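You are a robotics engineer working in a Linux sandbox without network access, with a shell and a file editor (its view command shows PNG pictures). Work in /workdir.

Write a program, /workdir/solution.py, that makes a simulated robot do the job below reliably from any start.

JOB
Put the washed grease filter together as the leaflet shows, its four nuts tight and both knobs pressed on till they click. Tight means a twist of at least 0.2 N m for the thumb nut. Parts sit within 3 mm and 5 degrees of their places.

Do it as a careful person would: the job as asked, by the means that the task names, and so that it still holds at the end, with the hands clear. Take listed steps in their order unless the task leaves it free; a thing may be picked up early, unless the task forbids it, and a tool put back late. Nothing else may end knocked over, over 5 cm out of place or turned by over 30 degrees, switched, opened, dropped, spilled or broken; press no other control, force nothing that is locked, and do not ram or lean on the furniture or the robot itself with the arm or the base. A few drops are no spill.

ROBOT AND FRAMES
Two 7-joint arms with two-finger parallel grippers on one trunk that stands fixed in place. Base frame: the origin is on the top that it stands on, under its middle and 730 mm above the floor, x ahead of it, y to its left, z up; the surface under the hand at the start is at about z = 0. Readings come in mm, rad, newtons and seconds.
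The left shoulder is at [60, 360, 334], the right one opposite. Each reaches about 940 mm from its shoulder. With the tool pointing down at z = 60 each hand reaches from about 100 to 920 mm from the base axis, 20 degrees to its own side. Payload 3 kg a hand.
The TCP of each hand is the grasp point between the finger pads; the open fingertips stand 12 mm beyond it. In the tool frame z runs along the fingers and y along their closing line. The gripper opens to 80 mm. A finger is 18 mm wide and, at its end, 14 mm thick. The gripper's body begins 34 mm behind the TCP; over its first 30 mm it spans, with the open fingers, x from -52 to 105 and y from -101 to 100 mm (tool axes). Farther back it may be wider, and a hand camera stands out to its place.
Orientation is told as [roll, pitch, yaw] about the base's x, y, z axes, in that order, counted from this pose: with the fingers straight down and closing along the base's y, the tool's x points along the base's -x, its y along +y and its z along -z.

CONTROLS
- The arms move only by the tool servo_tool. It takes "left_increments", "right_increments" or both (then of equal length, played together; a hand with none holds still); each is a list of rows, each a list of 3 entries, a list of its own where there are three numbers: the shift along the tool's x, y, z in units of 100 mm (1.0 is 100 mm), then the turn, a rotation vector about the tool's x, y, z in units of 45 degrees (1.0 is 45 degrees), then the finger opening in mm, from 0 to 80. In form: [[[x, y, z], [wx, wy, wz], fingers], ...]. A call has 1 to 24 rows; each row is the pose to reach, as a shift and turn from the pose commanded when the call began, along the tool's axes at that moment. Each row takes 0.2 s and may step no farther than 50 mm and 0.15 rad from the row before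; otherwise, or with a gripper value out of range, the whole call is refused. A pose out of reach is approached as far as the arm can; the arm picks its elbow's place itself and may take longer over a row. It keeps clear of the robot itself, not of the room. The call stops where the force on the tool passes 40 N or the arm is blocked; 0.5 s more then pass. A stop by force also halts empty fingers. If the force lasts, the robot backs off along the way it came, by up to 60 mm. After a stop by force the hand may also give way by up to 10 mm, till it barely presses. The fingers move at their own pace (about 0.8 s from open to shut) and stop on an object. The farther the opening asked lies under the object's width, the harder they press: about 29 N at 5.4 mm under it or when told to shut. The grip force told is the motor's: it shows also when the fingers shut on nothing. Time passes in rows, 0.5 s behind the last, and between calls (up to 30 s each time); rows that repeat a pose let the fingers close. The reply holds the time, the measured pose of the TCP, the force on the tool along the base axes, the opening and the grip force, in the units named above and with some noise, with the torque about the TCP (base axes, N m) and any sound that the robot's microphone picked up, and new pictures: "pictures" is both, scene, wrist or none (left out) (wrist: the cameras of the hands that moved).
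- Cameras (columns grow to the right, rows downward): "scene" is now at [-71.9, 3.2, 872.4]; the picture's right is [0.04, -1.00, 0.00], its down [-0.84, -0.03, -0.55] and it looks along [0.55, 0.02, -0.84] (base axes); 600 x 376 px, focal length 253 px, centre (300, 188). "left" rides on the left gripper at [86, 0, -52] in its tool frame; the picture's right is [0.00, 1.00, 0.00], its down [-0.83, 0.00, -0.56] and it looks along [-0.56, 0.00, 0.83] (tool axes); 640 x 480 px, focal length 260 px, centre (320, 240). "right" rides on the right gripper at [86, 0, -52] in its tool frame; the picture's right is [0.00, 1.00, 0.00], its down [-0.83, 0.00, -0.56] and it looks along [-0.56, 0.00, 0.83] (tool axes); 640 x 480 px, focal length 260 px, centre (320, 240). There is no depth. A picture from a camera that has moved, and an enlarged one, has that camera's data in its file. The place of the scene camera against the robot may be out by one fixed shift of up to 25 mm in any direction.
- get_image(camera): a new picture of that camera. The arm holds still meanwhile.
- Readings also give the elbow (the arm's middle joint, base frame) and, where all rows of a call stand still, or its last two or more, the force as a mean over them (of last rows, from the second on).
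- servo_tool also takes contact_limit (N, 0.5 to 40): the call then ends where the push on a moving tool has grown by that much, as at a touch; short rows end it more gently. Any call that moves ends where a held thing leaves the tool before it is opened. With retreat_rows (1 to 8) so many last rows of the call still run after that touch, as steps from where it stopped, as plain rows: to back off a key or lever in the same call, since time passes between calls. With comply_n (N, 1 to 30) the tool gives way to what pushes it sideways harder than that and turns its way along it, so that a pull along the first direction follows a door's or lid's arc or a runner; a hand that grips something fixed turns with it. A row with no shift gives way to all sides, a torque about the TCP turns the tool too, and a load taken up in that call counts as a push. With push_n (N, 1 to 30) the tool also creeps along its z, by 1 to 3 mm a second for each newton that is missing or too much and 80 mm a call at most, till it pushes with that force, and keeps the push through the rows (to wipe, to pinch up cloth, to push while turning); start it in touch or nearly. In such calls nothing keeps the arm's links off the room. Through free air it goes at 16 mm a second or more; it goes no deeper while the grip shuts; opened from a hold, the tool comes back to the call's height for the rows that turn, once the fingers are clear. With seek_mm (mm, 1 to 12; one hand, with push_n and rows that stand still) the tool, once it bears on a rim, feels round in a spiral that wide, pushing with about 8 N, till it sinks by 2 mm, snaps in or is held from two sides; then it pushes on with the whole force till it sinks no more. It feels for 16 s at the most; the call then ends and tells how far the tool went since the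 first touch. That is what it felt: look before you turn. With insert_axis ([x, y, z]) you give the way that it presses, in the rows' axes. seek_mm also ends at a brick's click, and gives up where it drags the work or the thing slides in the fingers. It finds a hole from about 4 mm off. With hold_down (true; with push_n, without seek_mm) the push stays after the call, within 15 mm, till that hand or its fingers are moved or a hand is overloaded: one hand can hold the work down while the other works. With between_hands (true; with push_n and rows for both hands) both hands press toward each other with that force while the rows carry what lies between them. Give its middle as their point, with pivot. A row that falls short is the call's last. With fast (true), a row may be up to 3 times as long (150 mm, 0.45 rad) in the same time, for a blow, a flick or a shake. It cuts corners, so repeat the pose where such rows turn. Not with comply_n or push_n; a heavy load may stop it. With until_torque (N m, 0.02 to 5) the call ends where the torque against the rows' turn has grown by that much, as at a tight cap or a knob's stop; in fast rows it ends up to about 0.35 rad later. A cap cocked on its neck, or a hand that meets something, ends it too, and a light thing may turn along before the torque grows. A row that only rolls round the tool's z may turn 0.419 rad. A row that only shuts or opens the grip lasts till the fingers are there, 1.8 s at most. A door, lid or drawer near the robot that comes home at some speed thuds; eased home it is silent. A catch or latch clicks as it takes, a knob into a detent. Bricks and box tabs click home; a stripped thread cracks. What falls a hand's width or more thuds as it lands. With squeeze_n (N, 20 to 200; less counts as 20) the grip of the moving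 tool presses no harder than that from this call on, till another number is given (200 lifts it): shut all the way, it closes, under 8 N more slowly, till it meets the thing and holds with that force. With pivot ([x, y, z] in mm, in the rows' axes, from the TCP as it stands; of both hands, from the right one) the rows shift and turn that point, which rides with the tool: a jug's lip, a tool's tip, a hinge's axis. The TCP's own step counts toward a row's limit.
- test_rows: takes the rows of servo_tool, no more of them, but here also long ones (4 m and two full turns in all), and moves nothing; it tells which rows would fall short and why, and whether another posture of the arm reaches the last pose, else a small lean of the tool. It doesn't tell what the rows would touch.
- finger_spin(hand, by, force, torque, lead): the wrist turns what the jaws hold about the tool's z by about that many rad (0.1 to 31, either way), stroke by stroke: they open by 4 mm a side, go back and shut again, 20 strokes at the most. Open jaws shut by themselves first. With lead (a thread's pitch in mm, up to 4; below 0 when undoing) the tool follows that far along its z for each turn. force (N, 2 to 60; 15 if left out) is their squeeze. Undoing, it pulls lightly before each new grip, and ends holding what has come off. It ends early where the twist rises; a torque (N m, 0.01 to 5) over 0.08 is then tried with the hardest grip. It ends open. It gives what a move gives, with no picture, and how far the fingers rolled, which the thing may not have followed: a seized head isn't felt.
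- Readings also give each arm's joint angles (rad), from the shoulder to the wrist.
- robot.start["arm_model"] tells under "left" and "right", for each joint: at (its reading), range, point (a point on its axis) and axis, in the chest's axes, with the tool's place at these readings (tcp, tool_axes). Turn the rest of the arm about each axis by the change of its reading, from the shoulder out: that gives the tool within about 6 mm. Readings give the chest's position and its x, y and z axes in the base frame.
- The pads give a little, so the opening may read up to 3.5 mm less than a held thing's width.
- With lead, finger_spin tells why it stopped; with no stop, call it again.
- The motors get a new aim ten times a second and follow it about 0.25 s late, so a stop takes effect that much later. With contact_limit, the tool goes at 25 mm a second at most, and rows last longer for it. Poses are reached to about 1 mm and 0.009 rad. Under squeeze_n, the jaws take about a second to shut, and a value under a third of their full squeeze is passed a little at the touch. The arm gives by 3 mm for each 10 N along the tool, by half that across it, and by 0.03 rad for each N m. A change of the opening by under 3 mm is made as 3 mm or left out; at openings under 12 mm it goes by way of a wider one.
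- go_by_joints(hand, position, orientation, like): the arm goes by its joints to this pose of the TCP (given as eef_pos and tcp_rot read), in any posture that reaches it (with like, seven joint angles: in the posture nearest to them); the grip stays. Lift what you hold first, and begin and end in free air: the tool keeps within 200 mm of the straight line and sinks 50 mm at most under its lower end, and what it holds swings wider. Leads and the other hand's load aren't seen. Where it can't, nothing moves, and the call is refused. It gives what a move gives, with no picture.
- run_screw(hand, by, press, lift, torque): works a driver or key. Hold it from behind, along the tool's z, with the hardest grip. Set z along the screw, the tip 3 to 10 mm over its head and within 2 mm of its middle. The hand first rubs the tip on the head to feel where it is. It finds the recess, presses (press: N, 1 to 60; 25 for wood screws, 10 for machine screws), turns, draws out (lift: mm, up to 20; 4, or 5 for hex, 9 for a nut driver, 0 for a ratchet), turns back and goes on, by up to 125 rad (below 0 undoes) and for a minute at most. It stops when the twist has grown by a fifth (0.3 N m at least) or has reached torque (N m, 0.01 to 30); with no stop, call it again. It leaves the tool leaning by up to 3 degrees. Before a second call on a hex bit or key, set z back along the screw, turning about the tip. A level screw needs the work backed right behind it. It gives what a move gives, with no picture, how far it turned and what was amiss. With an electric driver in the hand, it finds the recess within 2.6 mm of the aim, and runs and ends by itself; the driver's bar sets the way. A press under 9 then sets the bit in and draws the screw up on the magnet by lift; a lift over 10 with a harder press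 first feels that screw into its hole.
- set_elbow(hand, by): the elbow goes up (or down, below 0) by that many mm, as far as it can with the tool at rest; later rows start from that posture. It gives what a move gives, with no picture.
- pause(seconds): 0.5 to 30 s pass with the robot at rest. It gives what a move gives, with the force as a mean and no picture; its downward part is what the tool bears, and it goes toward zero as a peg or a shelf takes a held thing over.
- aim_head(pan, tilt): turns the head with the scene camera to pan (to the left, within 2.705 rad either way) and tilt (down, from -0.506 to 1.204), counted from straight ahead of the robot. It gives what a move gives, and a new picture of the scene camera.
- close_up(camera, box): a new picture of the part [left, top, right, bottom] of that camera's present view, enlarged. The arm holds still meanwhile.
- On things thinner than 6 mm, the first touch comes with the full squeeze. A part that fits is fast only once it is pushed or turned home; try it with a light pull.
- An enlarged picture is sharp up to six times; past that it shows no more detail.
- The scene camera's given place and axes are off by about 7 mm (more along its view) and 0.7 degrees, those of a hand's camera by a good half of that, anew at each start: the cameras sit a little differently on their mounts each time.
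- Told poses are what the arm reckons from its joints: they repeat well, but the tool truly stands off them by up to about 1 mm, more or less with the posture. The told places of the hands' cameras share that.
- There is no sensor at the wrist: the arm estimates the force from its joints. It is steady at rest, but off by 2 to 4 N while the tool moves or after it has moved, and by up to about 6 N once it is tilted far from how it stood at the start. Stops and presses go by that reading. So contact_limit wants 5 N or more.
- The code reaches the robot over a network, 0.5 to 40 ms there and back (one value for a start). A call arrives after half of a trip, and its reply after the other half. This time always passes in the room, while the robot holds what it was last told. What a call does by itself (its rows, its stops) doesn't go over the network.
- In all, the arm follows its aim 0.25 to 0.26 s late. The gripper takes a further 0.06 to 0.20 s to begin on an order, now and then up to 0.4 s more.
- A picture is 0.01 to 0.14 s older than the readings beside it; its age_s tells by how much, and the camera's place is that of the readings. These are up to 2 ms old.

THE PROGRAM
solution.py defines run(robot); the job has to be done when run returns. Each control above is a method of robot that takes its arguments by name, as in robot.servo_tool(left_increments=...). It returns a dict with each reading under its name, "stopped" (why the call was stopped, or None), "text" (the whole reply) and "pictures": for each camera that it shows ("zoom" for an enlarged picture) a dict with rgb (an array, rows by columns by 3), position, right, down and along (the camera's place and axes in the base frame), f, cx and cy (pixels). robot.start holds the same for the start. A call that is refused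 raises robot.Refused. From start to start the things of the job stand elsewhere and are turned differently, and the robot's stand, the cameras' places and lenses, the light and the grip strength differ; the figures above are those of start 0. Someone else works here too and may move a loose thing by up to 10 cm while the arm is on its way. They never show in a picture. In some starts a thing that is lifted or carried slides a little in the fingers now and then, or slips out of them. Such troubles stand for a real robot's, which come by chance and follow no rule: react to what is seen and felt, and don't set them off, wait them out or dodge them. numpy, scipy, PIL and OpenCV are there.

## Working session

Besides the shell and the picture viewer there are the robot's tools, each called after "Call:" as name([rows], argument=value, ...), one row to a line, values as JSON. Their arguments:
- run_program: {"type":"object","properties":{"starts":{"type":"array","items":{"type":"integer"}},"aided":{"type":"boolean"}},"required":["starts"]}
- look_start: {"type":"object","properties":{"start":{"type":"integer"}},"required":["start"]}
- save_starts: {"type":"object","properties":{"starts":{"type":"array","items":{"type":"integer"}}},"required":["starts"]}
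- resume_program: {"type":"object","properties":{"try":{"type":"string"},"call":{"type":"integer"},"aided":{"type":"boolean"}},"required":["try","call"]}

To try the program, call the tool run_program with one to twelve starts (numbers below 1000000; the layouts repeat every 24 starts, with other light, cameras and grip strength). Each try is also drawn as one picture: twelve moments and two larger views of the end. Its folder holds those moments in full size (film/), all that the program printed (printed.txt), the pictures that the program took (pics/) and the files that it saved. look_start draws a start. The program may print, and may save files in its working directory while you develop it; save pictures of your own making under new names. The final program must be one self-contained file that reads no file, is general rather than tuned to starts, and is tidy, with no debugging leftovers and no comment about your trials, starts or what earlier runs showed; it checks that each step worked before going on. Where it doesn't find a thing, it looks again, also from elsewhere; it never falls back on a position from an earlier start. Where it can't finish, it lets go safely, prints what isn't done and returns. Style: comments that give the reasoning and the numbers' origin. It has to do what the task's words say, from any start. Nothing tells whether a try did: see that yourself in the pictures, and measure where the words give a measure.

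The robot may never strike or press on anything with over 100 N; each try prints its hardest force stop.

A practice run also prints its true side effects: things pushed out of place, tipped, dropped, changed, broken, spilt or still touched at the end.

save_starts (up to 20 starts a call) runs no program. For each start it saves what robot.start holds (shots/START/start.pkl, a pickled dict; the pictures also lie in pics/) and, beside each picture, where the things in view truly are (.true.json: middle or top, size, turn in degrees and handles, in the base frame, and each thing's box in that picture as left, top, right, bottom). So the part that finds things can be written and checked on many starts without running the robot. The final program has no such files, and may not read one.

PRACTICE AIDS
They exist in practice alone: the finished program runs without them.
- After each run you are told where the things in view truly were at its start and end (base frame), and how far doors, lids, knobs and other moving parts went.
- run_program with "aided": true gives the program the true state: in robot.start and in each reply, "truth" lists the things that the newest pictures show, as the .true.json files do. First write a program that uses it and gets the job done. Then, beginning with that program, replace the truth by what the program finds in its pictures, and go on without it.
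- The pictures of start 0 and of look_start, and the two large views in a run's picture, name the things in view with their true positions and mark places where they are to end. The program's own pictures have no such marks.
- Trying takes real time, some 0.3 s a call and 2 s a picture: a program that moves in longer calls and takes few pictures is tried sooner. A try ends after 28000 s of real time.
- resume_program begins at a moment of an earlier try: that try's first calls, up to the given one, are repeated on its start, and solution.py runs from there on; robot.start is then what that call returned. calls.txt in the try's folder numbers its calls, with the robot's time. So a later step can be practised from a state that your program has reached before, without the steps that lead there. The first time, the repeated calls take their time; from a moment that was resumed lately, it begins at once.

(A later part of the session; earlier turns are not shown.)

```bash
cd /workdir; cat src/70_job.py
```

```text
# ------------------------------------------------------------------- moving about and looking

CLEAR_HEIGHT = MAT_TOP + BAR_TOP + 24 + 8      # 8 mm over the knobs of the finished filter
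TOUCH = 7.0                                    # N; the force reading wanders by up to 4


def corners(shape, place):
    low, high = shape.points.min(axis=0), shape.points.max(axis=0)
    return apply(place, [(x, y, z) for x in (low[0], high[0]) for y in (low[1], high[1])
                         for z in (low[2], high[2])])


def unhindered(reply):
    if reply["stopped"]:
        raise Miss(reply["stopped"])


class Worker:
    """Both arms at the bench: gets them about, and keeps what is known up to date."""

    def __init__(self, robot):
        latest = dict(robot.start)
        self.right, self.left = self.arms = [Arm(robot, side, latest) for side in ("right", "left")]
        self.bench = Bench()
        self.refuted = []          # things that looked like parts from afar, but not close up

    def raised(self, arm, tool):
        """The pose, higher if need be, so that hand and load pass over everything."""
        lowest = min(apply(place, shape.points)[:, 2].min() for shape, place in arm.bodies(tool))
        return shift(z=max(0, CLEAR_HEIGHT - lowest)) @ tool

    def route(self, arm, start, end):
        """Stations from one pose to another: straight, or round the leaflet."""
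        leaflet = self.bench.leaflet
        if leaflet is None:
            return [end]

        def berth(stations):
            return min(separation(shape, place, LEAFLET, leaflet)
                       for a, b in zip([start] + stations, stations)
                       for tool in arm.path(a, b) for shape, place in arm.bodies(tool))

        routes = [[end]] + [[shift(max(0, leaflet[0, 3] + ahead - tool[0, 3])) @ tool
                             for tool in (start, end)] + [end] for ahead in (100, 160, 220)]
        return max(routes, key=lambda stations: min(berth(stations), 20))

    def cross(self, arm, target):
        """Up, across and down to a pose in free air."""
        start, end = self.raised(arm, arm.aim), self.raised(arm, target)
        for station in [start] + self.route(arm, start, end) + [target]:
            if not np.allclose(station, arm.aim, atol=0.01):
                unhindered(arm.move(station))
        if arm.error(target) > 8:
            raise Miss("a pose was out of reach")

    def travel(self, arm, target):
        """Go to a pose in free air, after the other arm has made way."""
        other = self.left if arm is self.right else self.right
        if length(other.aim[:3, 3] - target[:3, 3]) < 400 or other.aim[1, 3] * other.sign < 200:
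            self.park(other)
        if arm.twisted and not arm.load and length(target[:3, 3] - arm.aim[:3, 3]) > 100:
            # By its joints the tool may sink 50 mm and stray; up here it is over the leaflet.
            out = unit((target[:3, 3] - arm.shoulder) * (1, 1, 0))
            self.cross(arm, tool_at(arm.shoulder + 560 * out + 10 * Z, heading(out)))
            arm.untwist()
        self.cross(arm, target)

    def park(self, arm):
        self.cross(arm, tool_at((560, 620 * arm.sign, 300)))

    def overview(self, arm, x, y, z):
        """A wide view from a station. Pitched by 0.3 rad, the camera looks nearly straight
        down, and the open fingers stay at the picture's edge."""
        arm.opening = 80.0
        self.travel(arm, tool_at((x, y, z), 0, 0.3))
        view = arm.look_wide()
        if not arm.calibrated:
            mount = find_mount(View(view.picture), arm.gap)
            if mount is not None:
                arm.mount, arm.calibrated, view.mount = mount, True, mount
        return view

    def survey(self):
        """Find frame, mat, leaflet and parts. As a rule one view from each side shows all."""
        views = []
        for arm, x, y in ((self.right, 500, -330), (self.left, 500, 230), (self.right, 450, -50),
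                          (self.left, 600, 50), (self.right, 400, -250), (self.left, 400, 300)):
            views.append(self.overview(arm, x, y, 410))
            if len(views) > 1 and self.note_furnishings(views):
                break
        else:
            raise Miss("frame, mat or leaflet wasn't found")
        self.bench.loose = []
        for view in views:
            self.note_parts(view)

    def note_furnishings(self, views):
        bench = self.bench
        frames = list(filter(None, (find_frame(view, bench) for view in views)))
        if not frames:
            return False
        bench.frame = self.fit_frame(views, max(frames, key=lambda fit: fit.score).place).place
        if bench.mat is None:
            mat = find_mat(views, bench.frame)
            bench.mat = mat and mat.place
        if bench.mat is not None:
            nearest = sorted(views, key=lambda view: abs(view.eye[1] - bench.frame[1, 3]))
            leaflet = find_leaflet(nearest, bench.mat)
            bench.leaflet = leaflet.place if leaflet else bench.leaflet
        return bench.leaflet is not None

    def fit_frame(self, views, guess, others=()):
        """The frame stands level on the mat; only the arm's own errors make it seem not to."""
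        level = shift(*guess[:2, 3], MAT_TOP) @ turn(heading(guess[:3, 0]) * Z)
        return Fit(FRAME, level, views, (3, 2, 1.2, 0.8, 0.6), (4, 4, 1, 0.004, 0.004, 0.02),
                   self.bench.seated(level) + list(others))

    def note_parts(self, view):
        bench = self.bench
        screens = [(FRAME_BLOCK, bench.frame), (LEAFLET, bench.leaflet)] + bench.seated(bench.frame)
        for found in find_parts(view, bench.mat, screens):
            rivals = [part for part in bench.loose if overlap(found, part)]
            found.merit /= 1 + sum(part.shape is found.shape and overlap(found, part)
                                   for part in self.refuted)
            if all(found.merit > part.merit for part in rivals):
                bench.loose = [part for part in bench.loose if part not in rivals] + [found]
        # More of a kind than there are seats for can't be: the least sure ones are mistakes.
        bench.loose.sort(key=lambda part: -part.merit)
        bench.loose = [part for i, part in enumerate(bench.loose)
                       if sum(better.shape is part.shape for better in bench.loose[:i])
                       < bench.wanted(part.shape)]
        log("parts", [(p.shape.name[:2] + p.shape.name[-1], round(float(p.merit), 2), *np.round(p.middle).astype(int).tolist()) for p in bench.loose])

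    def find(self, seat):
        """The part to take for a seat. If none is surely known, look from more stations."""
        bench = self.bench
        goal = (bench.frame @ seat.place)[:3, 3]
        # Over the mat: both halves, the middle, the far edge, both ends, the near edge.
        stations = [(0, -300), (0, 300), (60, 0), (130, -250), (130, 250), (0, -520), (0, 520),
                    (-130, -300), (-130, 300)]
        while True:
            parts = [part for part in bench.loose if part.shape is seat.shape]
            best = max(parts, default=None, key=lambda part: min(part.merit, 0.5)
                       - length(part.middle - goal) / 5e3 - 0.1 * part.misses)
            if best and (best.merit > 0.35 or not stations):
                return best
            if not stations:
                raise Miss(f"no {seat.shape.name} was found")
            x, y, _ = apply(bench.mat, (*stations.pop(0), 0))
            self.note_parts(self.overview(self.left if y > 0 else self.right, x, y, 320))

    def inspect(self, arm, part, roughly):
        """Fit a loose part anew in a close view. If it isn't there, it is struck off."""
        bench, shape = self.bench, part.shape
        view = arm.look(corners(shape, part.place), 25 if roughly else 12)
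        guesses, options = [part.place], resting(shape, part.place)
        if roughly:
            ways = [] if bench.over_frame(part.middle) else ways_to_lie(shape, part.place, bench.mat)
            guesses = [shift(x, y) @ way for way in ways or guesses
                       for x in (-6, 0, 6) for y in (-6, 0, 6)]
        if bench.over_frame(part.middle):
            options["slack"] = (6, 6, 4, 0.15, 0.1, 0.15)
        fit = best_fit(shape, guesses, [view], (3, 2, 1.5) if roughly else (1.5,), (1.2, 0.8, 0.6),
                       others=bench.things(part), **options)
        log("inspect", shape.name, round(fit.support, 2), show(fit.place), "was", show(part.place))
        keep(view, [(shape, fit.place)])
        if fit.support < 0.4:
            bench.loose.remove(part)
            self.refuted.append(part)
            raise Miss(f"a {shape.name} isn't where it was thought to be")
        part.place, part.merit = fit.place, max(part.merit, fit.support)
        if shape is BAR:
            part.place = along_bar(fit.place, [view], bench.things(part))
        if shape in ROUND and abs(fit.place[2, 2]) > 0.99:      # the fit's tilt is just noise
            part.place = turned_about(fit.place, fit.middle,
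                                      swing(fit.place[:3, 2], np.sign(fit.place[2, 2]) * Z))

    def inspect_load(self, arm, view=None):
        """Fit the held part anew. The pads leave it free to slide and turn in their plane."""
        shape, tool = arm.load.shape, arm.tool
        if not arm.holds:
            raise Miss(f"the {shape.name} has left the fingers")
        if shape in ROUND or view is None:
            view = arm.look(corners(shape, tool @ arm.held), 8)
        options = dict(slack=(6, 1, 1.5, 0.02, 0.1, 0.02), axes=tool[:3, :3])
        fit = best_fit(shape, [tool @ shift(x, 0, z) @ arm.held for x in (0, -4, 4) for z in (0, 4)],
                       [view], (2.5, 1.5), (1, 0.7, 0.5), **options)
        if fit.support < 0.55:
            slid = [tool @ shift(x, 0, z) @ turn(pitch * Y) @ arm.held for x in range(-15, 16, 5)
                    for z in (-4, 0, 4, 8) for pitch in (0, -0.15, 0.15, -0.4, 0.4)]
            fit = best_fit(shape, [fit.place] + slid, [view], (3, 2, 1.5), (1, 0.7, 0.5), **options)
        if shape is BAR:
            fit.place = along_bar(fit.place, [arm.look(apply(fit.place, [PIN_TOP * Z, 9 * Z]), 14)])
        log("load", round(fit.support, 2), show(inverse(tool) @ fit.place @ inverse(arm.held)), "in hand", show(inverse(tool) @ fit.place @ DOWN)[:16], "gap", arm.gap)
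        keep(view, [(shape, fit.place)])
        if fit.support < 0.3:
            raise Miss(f"the {shape.name} doesn't show in the fingers")
        arm.held = inverse(tool) @ fit.place

    def inspect_frame(self, arm):
        """Fit the frame, and the load if there is one, in the same view."""
        view = arm.view(arm.snap([0, 0, *HAND_PICTURE]))
        if arm.load:
            self.inspect_load(arm, view)
        fit = self.fit_frame([view], self.bench.frame, arm.bodies(arm.tool)[1:])
        log("frame", round(fit.support, 2), len(fit.points), show(inverse(self.bench.frame) @ fit.place), "q3", arm.read("joint angles")[2], "elbow", round(arm.read("elbow")[2]))
        keep(view, [(FRAME, fit.place)])
        if fit.support < 0.35:
            raise Miss("the frame isn't where it was")
        self.bench.frame = fit.place
        return view


# ------------------------------------------------------------------------------------ job

THREAD_PITCH = 1.0
TWIST = 0.35                       # N m: the 0.2 asked for, and what the reading may be off


class Job(Worker):
    def work(self):
        for seat in self.bench.seats:
            # A nut on its head takes three rounds; the rest is for things that go wrong.
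            for _ in range(12):
                try:
                    if self.bench.leaflet is None:
                        self.survey()
                    self.fill(seat)
                except Miss as miss:
                    print(f"Trying again: {miss}.")
                    self.recover()
                if seat.filled:
                    break
            else:
                return

    def fill(self, seat):
        part = self.find(seat)
        arm, direct = self.pick(part, seat)
        if not direct:
            self.lay_aside(arm)
            return
        way = best_seating(self.bench, arm, seat, arm.grasp)[1]
        {SHORT: self.lay_baffle, LONG: self.lay_baffle, BAR: self.lay_bar, NUT: self.screw_nut,
         KNOB: self.press_knob}[seat.shape](arm, seat, way)
        self.confirm(arm, seat, way)

    def recover(self):
        """Empty the hands and look at everything afresh."""
        for step in [functools.partial(self.free_hand, arm) for arm in self.arms] + [self.survey]:
            try:
                step()
            except Miss as miss:
                print(f"While starting over: {miss}.")

    def free_hand(self, arm):
        arm.aim = arm.tool
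        try:
            if arm.holds:
                self.lay_aside(arm, measure=False)
        finally:
            if arm.holds:          # no better place was found, so set it down where it is
                self.lower(arm, shift(z=10 - arm.tool[2, 3]) @ arm.tool)
            if arm.load:
                self.let_go(arm)

    def lower(self, arm, target):
        """Go down to a pose gently. Tells how much of the way was left at a touch."""
        arm.move(target, 2.0, contact_limit=TOUCH)
        return arm.tool[2, 3] - target[2, 3]

    def let_go(self, arm):
        arm.grip(arm.grasp.release)
        arm.load = None

    # -- taking up and laying aside

    def pick(self, part, seat):
        """Take a part up. Gives the arm, and whether it can go straight to the seat."""
        bench = self.bench
        part.misses += 1
        try:
            arm, grip, _ = plan_pick(bench, self.arms, part, seat)
            above = shift(z=95) @ part.place @ grip.tool
        except Miss:               # a close look may yet show a way
            arm = min(self.arms, key=lambda arm: abs(length(part.middle - arm.shoulder) - 550))
            above = tool_at(part.middle + (40, 0, 170), 0, 0.3)
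        arm.opening = 60.0
        self.travel(arm, above)
        self.inspect(arm, part, roughly=True)
        arm, grip, direct = plan_pick(bench, self.arms, part, seat)
        log("pick", arm.side, direct, show(grip.tool @ DOWN), grip.opening)
        tool = part.place @ grip.tool
        if arm.error(shift(z=45) @ tool) > 70:
            self.travel(arm, shift(z=80) @ tool)
        arm.opening = grip.opening
        unhindered(arm.move(shift(z=45) @ tool))
        before = part.middle
        self.inspect(arm, part, roughly=False)
        # A round part's turn about its own axis is of no account.
        tool = shift(*part.middle - before) @ tool if part.shape in ROUND else part.place @ grip.tool
        unhindered(arm.move(shift(z=24) @ tool))
        arm.settle(shift(z=24) @ tool)
        if self.lower(arm, shift(z=-24) @ arm.aim) > 3:
            raise Miss(f"the fingers met something on their way to a {part.shape.name}")
        arm.grip(0, squeeze_n=200)
        log("shut", arm.gap, arm.read("grasp_force"), show(inverse(tool) @ arm.tool))
        arm.load, arm.grasp, arm.held = part, grip, inverse(tool) @ part.place
        if part.shape in ROUND:
            arm.held = inverse(grip.tool)
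        bench.loose.remove(part)
        if not arm.holds:
            raise Miss(f"the fingers didn't close on the {part.shape.name}")
        return arm, direct

    def lay_aside(self, arm, measure=True):
        part = arm.load
        unhindered(arm.move(self.raised(arm, arm.aim)))
        if measure:
            self.inspect_load(arm)
        tool = plan_aside(self.bench, arm, part.shape, arm.held, arm.grasp.opening)
        log("aside", show(tool @ DOWN), "part", show(tool @ arm.held))
        self.travel(arm, shift(z=14) @ tool)
        arm.settle(shift(z=14) @ tool)
        self.lower(arm, shift(z=-14) @ arm.aim)
        part.place, part.misses = arm.tool @ arm.held, 0
        arm.grip(arm.grasp.opening)
        arm.load = None
        self.bench.loose.append(part)

    # -- putting in

    def holding(self, arm, place):
        """The tool's pose that holds the load at a pose given in the frame's axes."""
        return self.bench.frame @ place @ inverse(arm.held)

    def astray(self, arm, way):
        """The load's pose in the axes of its seat."""
        return inverse(self.bench.frame @ way) @ arm.tool @ arm.held

    def line_up(self, arm, way, entry):
        """Go to where the load is about to meet the frame, and measure there once more."""
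        if crowding(self.bench, arm, arm.grasp.release, self.holding(arm, way)) == np.inf:
            raise Miss(f"the {arm.load.shape.name} has slid too far in the fingers")
        unhindered(arm.move(self.holding(arm, entry)))
        if arm.load.shape in (SHORT, LONG):
            self.inspect_frame(arm)
        else:                      # too little of the frame shows from here
            self.inspect_load(arm)
        if arm.error(self.holding(arm, entry)) > 3:
            unhindered(arm.move(self.holding(arm, entry)))
        arm.settle(self.holding(arm, entry))

    def lay_baffle(self, arm, seat, way):
        """A baffle has about a millimetre of play along its length, and the motors aim no finer
        than that. So the end under the camera goes in first, slanting and short of its wall;
        it slides up to the wall, and then the other end comes down."""
        toward, half = np.sign(arm.held[0, 0]), seat.shape.size[0] / 2
        inside = (UPPER_LEDGE if seat.shape is SHORT else RIM) - seat.place[2, 3] - 4

        def slanted(slant, short_by, height):
            return way @ turned_about(shift(-toward * short_by, 0, height),
                                      (toward * half, 0, height), turn(toward * slant * Y))

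        entry = slanted(0.1, 1.5, seat.lead_in + 3)
        stages = [slanted(0.1, 1.5, z) for z in np.linspace(seat.lead_in + 1, inside, 7)]
        stages += [slanted(0.1, -0.3, inside)] * 2
        stages += [slanted(0.1 * part, -0.3, inside * part) for part in np.linspace(1, 0, 7)[1:]]
        stages += [slanted(0, 0, -1)]
        self.travel(arm, self.raised(arm, self.holding(arm, entry)))
        self.inspect_frame(arm)
        for _ in range(3):
            self.line_up(arm, way, entry)
            offset = arm.aim @ inverse(self.holding(arm, entry))
            reply = arm.follow([offset @ self.holding(arm, stage) for stage in stages], contact_limit=12)
            self.inspect_frame(arm)
            log("seated", reply["stopped"], arm.read("wrist_force"), show(self.astray(arm, way)))
            # Caught on a ledge or tooth, an end would be 8 mm up at least.
            if apply(self.astray(arm, way), [half * X, -half * X])[:, 2].max() < 5.5:
                return
            unhindered(arm.move_by(20 * Z, 10.0))
        raise Miss(f"the {seat.shape.name} doesn't go in")

    def push(self, arm, force, **options):
        reply = arm.call("servo_tool", **arm.rows([arm.aim] * 5), push_n=force, **options)
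        arm.aim = arm.tool
        log("push", force, options, reply["stopped"], reply.get("heard"), reply.get(f"the {arm.side} tool went since the first touch"))
        return reply

    def put_over(self, arm, seat, way):
        """Lower a bar, nut or knob over its studs or pin till it bears. Gives its height."""
        entry = shift(z=seat.lead_in + 4) @ way
        above = self.raised(arm, self.holding(arm, entry))
        if seat.shape is BAR:      # from here the camera sees the nearer studs past the bar
            above = shift(*(self.bench.frame - above)[:2, 3] / 2, 25) @ above @ shift(-70)
        self.travel(arm, above)
        self.inspect_frame(arm)
        self.travel(arm, self.raised(arm, self.holding(arm, entry)))
        self.line_up(arm, way, entry)
        self.lower(arm, shift(z=-seat.lead_in - 5) @ arm.aim)
        log("lowered", arm.read("wrist_force"), show(self.astray(arm, way)))
        return self.astray(arm, way)[2, 3]

    def lay_bar(self, arm, seat, way):
        if self.put_over(arm, seat, way) > seat.lead_in - 3:         # it lies on the studs' ends
            self.push(arm, 10, seek_mm=4)
        elif self.astray(arm, way)[2, 3] > 2:                        # it rubs on them
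            self.push(arm, 8, comply_n=3)
        log("bar", show(self.astray(arm, way)))
        if self.astray(arm, way)[2, 3] > seat.lead_in - 6:
            raise Miss("the clamp bar doesn't go over the studs")

    def screw_nut(self, arm, seat, way):
        """The nut slips 10 mm over the stud, and then has six turns of thread to go."""
        if self.put_over(arm, seat, way) > 10:
            self.push(arm, 8, seek_mm=4)
        height = self.astray(arm, way)[2, 3]
        log("nut", show(self.astray(arm, way)))
        if not 3 < height < 10:
            raise Miss("the thumb nut doesn't go over the stud")
        # Pads that took the nut squarely tell its axis better than the camera does.
        axis = apply(arm.tool @ arm.held, NUT.middle + 4 * Z)
        if length(axis[:2] - arm.tool[:2, 3]) < 2.5:
            axis[:2] = arm.tool[:2, 3]
        self.let_go(arm)
        unhindered(arm.move(tool_at(axis, heading(-arm.tool[:3, 0]))))
        sweep, lowest = self.sweep(arm, axis - height * Z), axis[2] - height + 0.5
        turned = 0.0
        while turned < 12 * 2 * np.pi:
            arm.opening = NUT.size[0] + 8
            arm.roll(axis, sweep[0], 0)
            arm.grip(0, squeeze_n=20)          # so lightly that it slips before it harms the thread
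            sink = min(axis[2] - lowest, THREAD_PITCH * (sweep[0] - sweep[1]) / (2 * np.pi))
            reply = arm.roll(axis, sweep[1], sink, until_torque=0.25)
            turned += sweep[0] - arm.lean_and_twist(arm.tool)[1]
            # The arm gives by 0.15 mm for each newton sideways, which tells of an axis that is off.
            force = np.array(arm.read("wrist_force")) * (1, 1, 0)
            log("stroke", round(turned, 1), arm.gap, arm.read("wrist_force"), show(arm.tool @ DOWN), reply["stopped"] and reply["stopped"][:60])
            axis = np.r_[axis[:2], max(arm.tool[2, 3], lowest)] + 0.12 * force * (length(force) > 5)
            arm.grip(NUT.size[0] + 8, squeeze_n=200)
            if reply["stopped"] and turned > 4 * 2 * np.pi:
                break
        for _ in range(4):
            arm.roll(axis, np.mean(sweep) + 0.5, 0)
            reply = arm.call("finger_spin", hand=arm.side, by=3.0, force=25, torque=TWIST,
                             lead=THREAD_PITCH)
            arm.aim = arm.tool
            log("spin", reply["stopped"], reply.get("fingers rolled"), reply.get("heard"), show(arm.tool @ DOWN))
            if "torque asked" in (reply["stopped"] or ""):
                return
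        raise Miss("the thumb nut doesn't come tight")

    def sweep(self, arm, place):
        """The longest run of twists in which the hand is free at a place: from and to."""
        twists = np.linspace(2.6, -2.6, 27)
        runs = [[]]
        for twist in twists:
            tool = tool_at(place, arm.mid_yaw(place) + twist)
            if separation(make_hand(40.0), tool, LEAFLET, self.bench.leaflet) > 6:
                runs[-1].append(twist)
            else:
                runs.append([])
        run = max(runs, key=len)
        if len(run) < 3:
            raise Miss("there is no room to turn the thumb nut")
        return run[0], run[-1]

    def press_knob(self, arm, seat, way):
        """The knob bears on the pin's head and has to be pushed over it."""
        self.put_over(arm, seat, way)
        for options in (dict(comply_n=3), dict(seek_mm=4)):
            if self.push(arm, 30, **options).get("heard") or self.astray(arm, way)[2, 3] < 2:
                log("knob", show(self.astray(arm, way)))
                return
            arm.move_by(10 * Z)
        raise Miss("the knob doesn't click")

    def confirm(self, arm, seat, way):
        """Let go, rise, and see that the part sits where it should."""
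        bench, shape = self.bench, seat.shape
        if arm.load:
            self.let_go(arm)
        unhindered(arm.move_by(50 * Z))
        if shape is BAR:
            self.travel(arm, shift(z=60) @ arm.aim @ shift(-60))
        view = self.inspect_frame(arm)
        goal, half = bench.frame @ way, shape.size[0] / 2
        if shape in ROUND:
            view = arm.look(corners(shape, goal), 15)
            guesses = [shift(z=z) @ goal for z in (0, 3, 6, 10, 17)]
            slack = (0.7, 0.7, 4, 0.02, 0.02, 0.02)
        else:                      # seated, or with either end caught on something
            guesses = [goal] + [goal @ turned_about(np.eye(4), -side * half * X,
                                                    turn(-side * z / half / 2 * Y))
                                for side in (-1, 1) for z in (8, 16, 25)]
            slack = (1.5, 1.5, 1, 0.02, 0.02, 0.02)
        fit = best_fit(shape, guesses, [view], (2, 1.5), (1, 0.7, 0.5), slack=slack,
                       others=bench.things())
        off = inverse(goal) @ fit.place
        log("confirm", shape.name, round(fit.support, 2), show(off))
        keep(view, [(shape, fit.place)])
        if fit.support < 0.3 or apply(off, [half * X, -half * X])[:, 2].max() > 4:
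            raise Miss(f"the {shape.name} doesn't sit in its place")
        seat.filled = True


def run(robot):
    job = Job(robot)
    job.work()
    for arm in job.arms:
        job.free_hand(arm)
        job.park(arm)
    missing = [seat.shape.name for seat in job.bench.seats if not seat.filled]
    print("Not done: " + ", ".join(missing) + "." if missing else "The filter is together.")
```

```bash
cd /workdir; cat dev/debug.py dev/build.sh dev/r2.py dev/mont.py; cat dev/util.py; ls runs/020_start5 | head -20; ls runs/020_start5/pics | wc -l
```

```text
import time as _time
np.set_printoptions(precision=2, suppress=True, linewidth=200)
_T0 = _time.time(); _N = [0]
def log(*a):
    print(f"{_time.time()-_T0:4.0f}", *[round(float(x), 2) if isinstance(x, (float, np.floating)) else x for x in a], flush=True)
def show(p):
    return "(%.1f %.1f %.1f|%.1f %.1f %.1f)" % (*p[:3, 3], *np.degrees(turn_of(p)))
def keep(view, items):
    im = np.clip(255 * (view.rgb[:, :, ::-1] / 255) ** 0.75, 0, 255).astype(np.uint8).copy()
    for sh, pl in items:
        P, N, off, w = match_edges(sh, pl, view, 0.6)
        for u, q in zip(view.project(P)[0], w):
            cv2.circle(im, tuple(np.round(u * 16).astype(int).tolist()), 14, (0, 255, 0) if q > .4 else (0, 0, 255), -1, cv2.LINE_AA, 4)
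    _N[0] += 1
    cv2.imwrite(f"k{_N[0]:03d}.jpg", im); print("   k", _N[0], end=" ")
cd /workdir; cat src/*.py dev/debug.py $@ > solution.py; cp solution.py dev/sol.py
def extra(reply): return {k: v for k, v in reply.items() if not k.startswith(("left", "right", "chest", "head", "pictures", "text", "stops"))}
def run(robot):
    job = Job(robot)
    for seat in job.bench.seats[:11]: seat.filled = True
    job.survey()
    seat = job.bench.seats[13]
    part = min((p for p in job.bench.loose if p.shape is NUT), key=lambda p: length(p.middle - (659, 286, 20)))
    arm, grip, direct = job.pick(part, seat)
    way = best_seating(job.bench, arm, seat, grip)[1]
    job.put_over(arm, seat, way)
    def st(tag, r=None): log(tag, show(arm.tool @ DOWN), arm.gap, arm.read("wrist_force"), arm.read("torque"), arm.read("joint angles")[6], extra(r) if r else "")
    st("start")
    for by in (1, 3, 6):
        r = arm.call("finger_spin", hand=arm.side, by=by, force=15, torque=0.3, lead=1.0); st(by, r)
    arm.aim = arm.tool
    base = arm.tool
    def at(twist, z):
        return tool_at(base[:3, 3] + z * Z, arm.mid_yaw(base[:3, 3]) + twist)
    z = 0
    for k in range(12):
        arm.opening = 33.; arm.move(at(2.6, z))
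        arm.grip(0); st("shut")
        r = arm.follow([at(t, z - 1.0 * (2.6 - t) / 6.28) for t in np.linspace(2.6, -2.6, 15)[1:]], until_torque=0.3); st("turned", r)
        z -= 5.2 / 6.28
        arm.grip(33)
        if r["stopped"]: break
    arm.move_by(30 * Z); arm.snap([0, 0, 640, 480])
import cv2,sys,numpy as np
def mont(ims,out='v/a.png',cols=3,scale=1.0,gamma=1.0):
    ims=[cv2.imread(i) if isinstance(i,str) else i for i in ims]
    H=max(i.shape[0] for i in ims); W=max(i.shape[1] for i in ims)
    ims=[np.pad(i,((0,H-i.shape[0]),(0,W-i.shape[1]),(0,0))) for i in ims]
    while len(ims)%cols: ims.append(np.zeros_like(ims[0]))
    m=np.vstack([np.hstack(ims[i:i+cols]) for i in range(0,len(ims),cols)])
    if gamma!=1: m=(255*(m/255.)**gamma).astype(np.uint8)
    if scale!=1: m=cv2.resize(m,None,fx=scale,fy=scale,interpolation=cv2.INTER_AREA)
    cv2.imwrite(out,m)
if __name__=='__main__':
    mont(sys.argv[4:],cols=int(sys.argv[1]),scale=float(sys.argv[2]),gamma=float(sys.argv[3]))
import json,glob,cv2,numpy as np,time
from sol import *
from mont import mont
np.set_printoptions(precision=2,suppress=True,linewidth=160)
def pic(f):
    c=json.load(open(f[:-4]+'.json')); c['rgb']=cv2.imread(f)[:,:,::-1]; return c
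def things(s):
    seen={}
    for f in glob.glob(f'/workdir/shots/{s}/pics/*.true.json'):
        for t in json.load(open(f))['things']: seen[(t['name'],tuple(t['centre']))]=t
    return [t for k,t in sorted(seen.items())]
def mosaic(run,k):
    t=[pic(f'/workdir/runs/{run}/pics/{k+i:03d}_zoom.png') for i in range(4)]
    c=dict(t[0]); r=[x['rgb'].astype(np.float32) for x in t]
    def g(a,b): return np.median((a.mean(-1)+1)/(b.mean(-1)+1))
    r[1]*=g(r[0][:,-2:],r[1][:,:2]); r[2]*=g(r[0][-2:],r[2][:2]); r[3]*=g(r[1][-2:],r[3][:2])
    c['rgb']=np.vstack([np.hstack(r[:2]),np.hstack(r[2:])]); return View(c)
def draw(view,items,im=None):
    if im is None: im=np.clip(view.rgb[:,:,::-1],0,255).astype(np.uint8).copy()
    for sh,pl in items:
        P,N,off,w=match_edges(sh,pl,view,0.6)
        uv,_=view.project(P)
        for u,q in zip(uv,w): cv2.circle(im,tuple(np.round(u*16).astype(int).tolist()),14,(0,255,0) if q>.4 else (0,0,255),-1,cv2.LINE_AA,4)
    return im
import pickle,functools,os
@functools.lru_cache(None)
def mount_of(s,h):
    f=f'/workdir/dev/mounts/{s}{h}.npy'
    if not os.path.exists(f):
        os.makedirs('/workdir/dev/mounts',exist_ok=True)
        d=pickle.load(open(f'/workdir/shots/{s}/start.pkl','rb')); np.save(f,find_mount(View(d['pictures'][h]),80))
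    return np.load(f)
def sview(s,h):
    v=mosaic(f'008_start{s}',3 if h=='right' else 7); v.mount=mount_of(s,h); v.screens=[(make_hand(0,False),v.told@inverse(HAND_CAMERA))]; return v
calls.txt
film
film.png
k001.jpg
k002.jpg
k003.jpg
k004.jpg
k005.jpg
k006.jpg
k007.jpg
k008.jpg
k009.jpg
k010.jpg
k011.jpg
k012.jpg
k013.jpg
k014.jpg
k015.jpg
k016.jpg
k017.jpg
1158
```

```bash
cd /workdir; for s in 5 8; do echo == $s; grep -nE "Trying again|!!|confirm|seated|bar \(|lowered|push" runs/020_start$s/printed.txt | cut -c1-220 | head -50; done
```

```text
== 5
13:   k 8  161 seated None [-0.2, 0.6, 2.6] (0.6 0.5 -0.4|0.4 0.1 -0.1)
15:   k 9  165 confirm short baffle 0.73 (-0.4 0.5 -0.3|-0.2 0.2 0.1)
26:   k 18  212 seated None [-0.1, -1.2, -0.3] (0.7 -0.3 -0.1|0.1 -0.1 -0.2)
28:   k 19  216 confirm short baffle 0.67 (-0.3 -0.1 -0.2|-0.6 -0.2 0.0)
39:   k 28  252 seated None [-1.2, 0.4, 0.6] (0.2 -0.2 0.2|-0.5 -0.0 0.3)
41:   k 29  255 confirm short baffle 0.78 (0.4 -0.2 -0.4|-0.0 -0.5 0.4)
52:   k 38  295 seated None [-2.1, 0.8, 2.4] (0.7 -0.0 0.2|-0.1 -0.3 0.2)
54:   k 39  299 confirm short baffle 0.76 (-0.5 0.1 0.1|-0.1 -0.5 0.1)
59:Trying again: stopped in row 6 (right hand): the held thing left the tool; the commanded pose is now the measured one.
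72:   k 50  451 seated None [-1.8, 0.0, 2.1] (0.8 -0.2 0.0|-0.3 -0.3 -0.1)
74:   k 51  455 confirm short baffle 0.73 (0.3 -0.2 -0.3|-0.4 0.0 0.1)
85:   k 60  495 seated stopped in row 16 (left hand): the force on the tool changed by as much as was asked; the commanded pose now lies on the row's line, as far along as the tool got [0.6, -0.8, 1.4] (0.1 -0.6 -0.4|0.0
87:   k 61  498 confirm long baffle 0.79 (-0.1 -0.4 -0.3|-0.1 -0.2 0.2)
98:   k 70  530 seated None [-2.2, -0.3, 0.5] (-0.7 -0.2 -0.4|-0.0 0.4 -0.0)
100:   k 71  534 confirm long baffle 0.75 (-0.5 -0.4 2.5|0.3 -1.0 -0.0)
105:Trying again: stopped in row 2 (left hand): the held thing left the tool; the commanded pose is now the measured one.
113:Trying again: stopped in row 2 (left hand): the held thing left the tool; the commanded pose is now the measured one.
126:   k 84  774 seated None [-1.3, 0.0, 2.4] (1.9 0.1 0.1|0.1 0.6 -0.4)
128:   k 85  779 confirm long baffle 0.77 (-1.0 0.4 0.3|0.1 0.5 -0.2)
139:   k 94  824 seated None [-2.7, 0.4, 2.1] (-0.3 0.6 -0.0|0.3 0.5 0.3)
141:   k 95  829 confirm long baffle 0.78 (-0.6 0.1 0.1|0.2 0.6 0.2)
149:   k 101  870 lowered [-1.1, 1.6, -0.4] (-0.7 -1.0 25.6|0.1 -0.0 0.1)
150: 886 push 10 {'seek_mm': 4} stopped in row 5 (left hand): it sank and bears again, or is held from two sides; the commanded pose is now the measured one None [-0.5, 0.1, -6.0]
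151: 886 bar (-0.5 -0.3 -0.1|0.3 -0.9 -0.2)
153:   k 102  892 confirm clamp bar 0.64 (0.2 -0.5 -0.8|-0.7 0.2 0.2)
161:   k 108  921 lowered [-2.2, -0.8, -2.0] (0.1 -0.4 25.9|0.1 0.3 0.2)
162: 949 push 10 {'seek_mm': 4} stopped in row 5 (left hand): it sank and bears again, or is held from two sides; the commanded pose is now the measured one None [-1.6, -0.4, -4.9]
163: 949 bar (-0.7 0.9 -0.9|-0.0 -0.3 0.3)
165:   k 109  957 confirm clamp bar 0.55 (1.1 -0.1 7.8|-0.2 -2.8 0.2)
166:   k 110 Trying again: the clamp bar doesn't sit in its place.
179:   k 111 Trying again: no way to take a clamp bar.
186:   k 112 Trying again: a clamp bar isn't where it was thought to be.
198:Trying again: no clamp bar was found.
210:Trying again: no clamp bar was found.
222:Trying again: no clamp bar was found.
234:Trying again: no clamp bar was found.
246:Trying again: no clamp bar was found.
259:Trying again: no clamp bar was found.
271:Trying again: no clamp bar was found.
283:Trying again: no clamp bar was found.
295:Trying again: no clamp bar was found.
== 8
13:   k 8  164 seated stopped in row 16 (right hand): the force on the tool changed by as much as was asked; the commanded pose now lies on the row's line, as far along as the tool got [-1.3, -0.9, -1.0] (-1.0 -0.5 4.9|0
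15:   k 9  167 confirm short baffle 0.7 (-0.5 -0.5 0.3|0.1 -0.4 -0.1)
26:   k 18  215 seated None [1.2, 0.0, 2.5] (0.6 -0.2 0.1|0.3 -0.4 -0.1)
28:   k 19  218 confirm short baffle 0.61 (-0.5 -0.3 0.3|-0.6 -0.2 0.0)
39:   k 28  252 seated None [0.8, -0.1, 3.4] (0.5 0.5 0.5|-0.1 -0.1 0.4)
41:   k 29  256 confirm short baffle 0.67 (0.4 0.6 -0.2|0.8 -0.3 0.3)
52:   k 38  300 seated None [0.9, -0.7, 3.2] (0.7 0.3 0.2|-0.4 -0.6 0.1)
54:   k 39  303 confirm short baffle 0.66 (-0.7 0.6 0.3|0.1 -0.6 0.2)
66:   k 48  354 seated None [1.2, -0.2, 3.5] (-0.0 0.4 0.7|-0.1 0.1 0.1)
68:   k 49  358 confirm short baffle 0.65 (0.4 0.1 -0.3|0.2 -0.8 -0.1)
79:   k 58  403 seated None [-0.2, -0.8, 6.6] (-4.0 -0.6 0.5|-0.0 0.5 0.2)
81:   k 59  407 confirm long baffle 0.77 (0.4 -0.5 0.6|-0.5 0.8 0.3)
92:   k 68  450 seated None [-0.5, -1.1, 2.5] (0.5 0.7 -0.1|-0.0 0.4 -0.2)
94:   k 69  454 confirm long baffle 0.79 (0.3 0.5 -0.2|-0.0 1.3 -0.1)
105:   k 78  499 seated None [0.1, 0.0, 4.7] (0.8 0.5 -0.3|0.1 0.0 0.0)
107:   k 79  502 confirm long baffle 0.76 (0.0 0.8 -0.3|-0.2 1.1 0.0)
118:   k 88  540 seated stopped in row 16 (left hand): the force on the tool changed by as much as was asked; the commanded pose now lies on the row's line, as far along as the tool got [-6.0, 0.5, 4.6] (1.3 -0.2 5.7|0.2
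123:   k 92  553 seated stopped in row 16 (left hand): the force on the tool changed by as much as was asked; the commanded pose now lies on the row's line, as far along as the tool got [-3.0, 1.3, 1.6] (1.2 -0.3 6.1|-0.
128:   k 96  565 seated stopped in row 15 (left hand): the force on the tool changed by as much as was asked; the commanded pose now lies on the row's line, as far along as the tool got [-1.6, 1.5, 1.3] (1.7 -0.5 6.3|0.5
129:Trying again: the long baffle doesn't go in.
143:   k 104  721 seated stopped in row 16 (left hand): the force on the tool changed by as much as was asked; the commanded pose now lies on the row's line, as far along as the tool got [-0.1, -2.6, 1.0] (0.6 -0.3 5.9|0
148:   k 108  741 seated stopped in row 16 (left hand): the force on the tool changed by as much as was asked; the commanded pose now lies on the row's line, as far along as the tool got [-1.4, 0.1, 0.5] (-0.4 -0.2 2.6|-
153:   k 112  758 seated None [-3.2, 0.6, 9.3] (-0.3 -0.4 2.5|0.4 -2.2 0.2)
154:Trying again: the long baffle doesn't go in.
168:   k 120  929 seated None [0.6, 3.3, 7.6] (-1.4 0.3 3.4|0.0 -1.1 0.3)
170:   k 121  935 confirm long baffle 0.74 (0.3 0.3 -0.0|0.5 1.2 0.3)
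175:Trying again: stopped in row 2 (left hand): the held thing left the tool; the commanded pose is now the measured one.
185:   k 129 1075 lowered [0.2, -0.5, 0.6] (-0.4 -0.8 25.3|-0.0 0.0 0.0)
186:1089 push 10 {'seek_mm': 4} stopped in row 5 (right hand): it sank and bears again, or is held from two sides; the commanded pose is now the measured one None [0.1, 2.9, -25.9]
187:1089 bar (1.5 -0.6 -0.9|0.1 4.4 0.1)
189:   k 130 1094 confirm clamp bar 0.62 (-0.5 -0.2 -0.8|-0.5 -0.4 -0.2)
197:   k 136 1130 lowered [-0.7, -0.3, 0.6] (0.9 -0.2 25.0|0.0 -0.1 0.2)
198:1147 push 10 {'seek_mm': 4} stopped in row 5 (right hand): it sank and bears again, or is held from two sides; the commanded pose is now the measured one None [-0.2, 2.7, -26.0]
199:1147 bar (3.8 -0.2 -0.9|0.0 -0.3 -0.3)
201:   k 137 1152 confirm clamp bar 0.58 (-0.7 -0.7 3.8|-0.2 1.4 0.1)
202:   k 138 Trying again: the clamp bar doesn't sit in its place.
214:Trying again: no clamp bar was found.
226:Trying again: no clamp bar was found.
238:Trying again: no clamp bar was found.
250:Trying again: no clamp bar was found.
262:Trying again: no clamp bar was found.
275:Trying again: no clamp bar was found.
288:Trying again: no clamp bar was found.
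300:Trying again: no clamp bar was found.
312:Trying again: no clamp bar was found.
324:Trying again: no clamp bar was found.
336:Trying again: no clamp bar was found.
```

```bash
cd /workdir; for s in 2 3; do echo == $s; grep -nE "Trying again|While|!!|confirm|seated|bar \(|lowered|push|aside" runs/020_start$s/printed.txt | cut -c1-200 | head -45; done
```

```text
== 2
13:   k 8  152 seated None [-0.6, -2.5, 4.5] (0.1 -0.3 -0.5|-0.1 0.0 -0.2)
15:   k 9  157 confirm short baffle 0.67 (-0.1 -0.5 3.1|-0.9 -3.0 0.0)
16:   k 10 Trying again: the short baffle doesn't sit in its place.
23:Trying again: stopped in row 8 (right hand): the held thing left the tool; the commanded pose is now the measured one.
29:   k 14 Trying again: a short baffle isn't where it was thought to be.
42:   k 22  423 seated stopped in row 8 (right hand): the force on the tool changed by as much as was asked; the commanded pose now lies on the row's line, as far along as the tool got [0.1, 0.5, 0.9]
47:   k 26  433 seated stopped in row 7 (right hand): the force on the tool changed by as much as was asked; the commanded pose now lies on the row's line, as far along as the tool got [0.6, -1.2, -1.
52:   k 30  446 seated stopped in row 8 (right hand): the force on the tool changed by as much as was asked; the commanded pose now lies on the row's line, as far along as the tool got [-0.5, 0.6, 0.8
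53:Trying again: the short baffle doesn't go in.
54: 450 aside (463.4 10.5 32.7|11.8 -11.8 89.4) part (446.1 12.7 9.1|-0.4 0.8 90.1)
67:   k 38  561 seated stopped in row 8 (right hand): the force on the tool changed by as much as was asked; the commanded pose now lies on the row's line, as far along as the tool got [0.3, -2.1, 0.6
72:   k 42  571 seated stopped in row 7 (right hand): the force on the tool changed by as much as was asked; the commanded pose now lies on the row's line, as far along as the tool got [1.1, -1.6, -0.
77:   k 46  580 seated stopped in row 8 (right hand): the force on the tool changed by as much as was asked; the commanded pose now lies on the row's line, as far along as the tool got [0.0, -1.8, 1.3
78:Trying again: the short baffle doesn't go in.
79: 585 aside (463.6 -234.5 33.6|26.1 -7.0 148.0) part (470.6 -219.4 9.2|1.4 2.0 149.0)
92:   k 54  718 seated stopped in row 8 (right hand): the force on the tool changed by as much as was asked; the commanded pose now lies on the row's line, as far along as the tool got [1.4, -0.6, -0.
97:   k 58  733 seated stopped in row 11 (right hand): the force on the tool changed by as much as was asked; the commanded pose now lies on the row's line, as far along as the tool got [0.7, -1.7, -1
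102:   k 62  748 seated stopped in row 7 (right hand): the force on the tool changed by as much as was asked; the commanded pose now lies on the row's line, as far along as the tool got [0.7, -2.1, 0.
103:Trying again: the short baffle doesn't go in.
104: 752 aside (463.6 -234.5 27.0|26.1 -7.0 148.0) part (470.9 -219.7 9.1|-0.3 0.9 -30.4)
105:While starting over: a pose was out of reach.
111:   k 64 Trying again: the fingers met something on their way to a short baffle.
124:   k 72  983 seated stopped in row 7 (right hand): the force on the tool changed by as much as was asked; the commanded pose now lies on the row's line, as far along as the tool got [-1.2, -2.6, -
129:   k 76  993 seated stopped in row 7 (right hand): the force on the tool changed by as much as was asked; the commanded pose now lies on the row's line, as far along as the tool got [0.8, -2.1, 0.
134:   k 80 1005 seated stopped in row 7 (right hand): the force on the tool changed by as much as was asked; the commanded pose now lies on the row's line, as far along as the tool got [0.2, -1.2, 0.
135:Trying again: the short baffle doesn't go in.
136:1009 aside (533.6 -234.4 28.9|10.5 -18.1 59.4) part (548.6 -241.4 10.6|1.6 -1.5 59.2)
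143:   k 82 Trying again: the fingers met something on their way to a short baffle.
149:   k 84 Trying again: the fingers met something on their way to a short baffle.
162:   k 92 1306 seated stopped in row 8 (right hand): the force on the tool changed by as much as was asked; the commanded pose now lies on the row's line, as far along as the tool got [-0.1, -1.7, -
167:   k 96 1317 seated stopped in row 8 (right hand): the force on the tool changed by as much as was asked; the commanded pose now lies on the row's line, as far along as the tool got [1.2, 0.4, 0.6
172:   k 100 1325 seated stopped in row 8 (right hand): the force on the tool changed by as much as was asked; the commanded pose now lies on the row's line, as far along as the tool got [0.5, -1.1, 1
173:Trying again: the short baffle doesn't go in.
174:1330 aside (463.4 10.5 28.1|11.8 -11.8 89.4) part (446.1 13.5 9.7|-1.1 1.0 89.8)
187:   k 108 1452 seated stopped in row 8 (right hand): the force on the tool changed by as much as was asked; the commanded pose now lies on the row's line, as far along as the tool got [1.6, -1.3, 0
192:   k 112 1461 seated stopped in row 8 (right hand): the force on the tool changed by as much as was asked; the commanded pose now lies on the row's line, as far along as the tool got [1.4, -1.2, 1
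197:   k 116 1470 seated stopped in row 7 (right hand): the force on the tool changed by as much as was asked; the commanded pose now lies on the row's line, as far along as the tool got [-0.1, -2.2, 
198:Trying again: the short baffle doesn't go in.
199:1474 aside (463.6 -234.5 28.1|26.1 -7.0 148.0) part (469.8 -218.9 10.8|3.0 0.1 149.6)
== 3
13:   k 8  164 seated None [-2.2, -0.2, 3.6] (0.3 -0.2 0.3|-0.1 -0.3 0.2)
15:   k 9  168 confirm short baffle 0.68 (-0.2 -0.3 -0.3|0.9 -0.6 0.2)
26:   k 18  208 seated None [-0.9, 0.9, 0.2] (0.3 0.0 -0.7|0.1 -0.0 -0.2)
28:   k 19  212 confirm short baffle 0.72 (0.6 0.1 -0.6|0.0 0.1 -0.0)
39:   k 28  245 seated None [0.8, 0.6, 3.1] (0.1 0.3 -0.0|0.4 -0.3 -0.0)
41:   k 29  248 confirm short baffle 0.7 (0.0 0.4 -0.1|1.0 -0.6 -0.1)
52:   k 38  289 seated None [0.3, 0.4, 2.1] (-0.3 0.1 -0.3|0.4 -0.3 -0.5)
54:   k 39  293 confirm short baffle 0.75 (0.9 0.1 -1.0|0.4 -0.0 -0.6)
65:   k 48  334 seated None [0.0, 0.3, 0.2] (0.0 -0.3 -0.1|-0.0 -0.7 -0.2)
67:   k 49  337 confirm short baffle 0.66 (0.0 -0.4 -0.5|-0.3 -0.9 -0.2)
78:   k 58  378 seated None [-1.2, 1.6, 5.3] (0.5 -0.0 -0.4|0.2 -0.5 0.1)
80:   k 59  382 confirm long baffle 0.72 (1.3 -0.1 0.1|0.2 -0.7 -0.2)
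91:   k 68  419 seated None [0.5, -0.6, 3.1] (0.8 0.6 -0.2|-0.2 0.6 -0.3)
93:   k 69  424 confirm long baffle 0.65 (1.0 1.1 3.7|0.5 -0.9 0.1)
94:   k 70 Trying again: the long baffle doesn't sit in its place.
108:   k 78  538 seated stopped in row 14 (left hand): the force on the tool changed by as much as was asked; the commanded pose now lies on the row's line, as far along as the tool got [0.4, -2.0, -0
113:   k 82  553 seated stopped in row 13 (left hand): the force on the tool changed by as much as was asked; the commanded pose now lies on the row's line, as far along as the tool got [0.2, -2.1, -1
118:   k 86  568 seated stopped in row 13 (left hand): the force on the tool changed by as much as was asked; the commanded pose now lies on the row's line, as far along as the tool got [0.1, -3.2, 0.
119:Trying again: the long baffle doesn't go in.
120: 571 aside (452.9 91.2 26.7|-13.1 -3.5 -149.5) part (452.6 91.1 9.5|-0.1 1.0 30.2)
133:   k 94  726 seated stopped in row 14 (left hand): the force on the tool changed by as much as was asked; the commanded pose now lies on the row's line, as far along as the tool got [-0.8, -1.9, 0
138:   k 98  742 seated stopped in row 14 (left hand): the force on the tool changed by as much as was asked; the commanded pose now lies on the row's line, as far along as the tool got [0.2, -3.5, 1.
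143:   k 102  756 seated stopped in row 13 (left hand): the force on the tool changed by as much as was asked; the commanded pose now lies on the row's line, as far along as the tool got [0.4, -2.3, -
144:Trying again: the long baffle doesn't go in.
145: 760 aside (452.9 91.2 25.8|-6.5 -1.8 -149.9) part (456.4 93.3 10.4|2.2 0.4 -149.7)
159:   k 110  932 seated stopped in row 13 (left hand): the force on the tool changed by as much as was asked; the commanded pose now lies on the row's line, as far along as the tool got [0.8, -2.1, -
164:   k 114  949 seated stopped in row 13 (left hand): the force on the tool changed by as much as was asked; the commanded pose now lies on the row's line, as far along as the tool got [0.9, -2.7, 0
169:   k 118  965 seated stopped in row 13 (left hand): the force on the tool changed by as much as was asked; the commanded pose now lies on the row's line, as far along as the tool got [1.1, -2.7, 1
170:Trying again: the long baffle doesn't go in.
171: 970 aside (452.9 91.2 27.2|-6.5 -1.8 -149.9) part (456.5 93.5 10.3|2.0 0.5 -149.6)
185:   k 126 1111 seated stopped in row 13 (left hand): the force on the tool changed by as much as was asked; the commanded pose now lies on the row's line, as far along as the tool got [0.8, -4.7, -
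190:   k 130 1128 seated stopped in row 13 (left hand): the force on the tool changed by as much as was asked; the commanded pose now lies on the row's line, as far along as the tool got [1.3, -1.7, 0
195:   k 134 1144 seated stopped in row 13 (left hand): the force on the tool changed by as much as was asked; the commanded pose now lies on the row's line, as far along as the tool got [-0.2, -1.7, 
196:Trying again: the long baffle doesn't go in.
197:1149 aside (452.9 91.2 27.0|-6.5 -1.8 -149.9) part (457.8 94.1 11.2|2.7 1.0 -149.6)
211:   k 142 1319 seated stopped in row 13 (left hand): the force on the tool changed by as much as was asked; the commanded pose now lies on the row's line, as far along as the tool got [0.7, -2.0, -
216:   k 146 1334 seated stopped in row 13 (left hand): the force on the tool changed by as much as was asked; the commanded pose now lies on the row's line, as far along as the tool got [0.1, -2.8, -
221:   k 150 1351 seated stopped in row 13 (left hand): the force on the tool changed by as much as was asked; the commanded pose now lies on the row's line, as far along as the tool got [0.0, -2.3, -
222:Trying again: the long baffle doesn't go in.
223:1356 aside (452.9 91.2 28.2|-13.1 -3.5 -149.5) part (452.0 90.6 10.7|-2.4 -0.7 -149.7)
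237:   k 158 1508 seated stopped in row 13 (left hand): the force on the tool changed by as much as was asked; the commanded pose now lies on the row's line, as far along as the tool got [0.7, -2.8, -
242:   k 162 1527 seated stopped in row 13 (left hand): the force on the tool changed by as much as was asked; the commanded pose now lies on the row's line, as far along as the tool got [-0.8, -3.5, 
247:   k 166 1544 seated stopped in row 14 (left hand): the force on the tool changed by as much as was asked; the commanded pose now lies on the row's line, as far along as the tool got [0.2, -2.1, 2
248:Trying again: the long baffle doesn't go in.
249:1548 aside (452.9 91.2 25.9|-6.5 -1.8 -149.9) part (456.7 93.6 10.7|2.2 0.9 -149.7)
```

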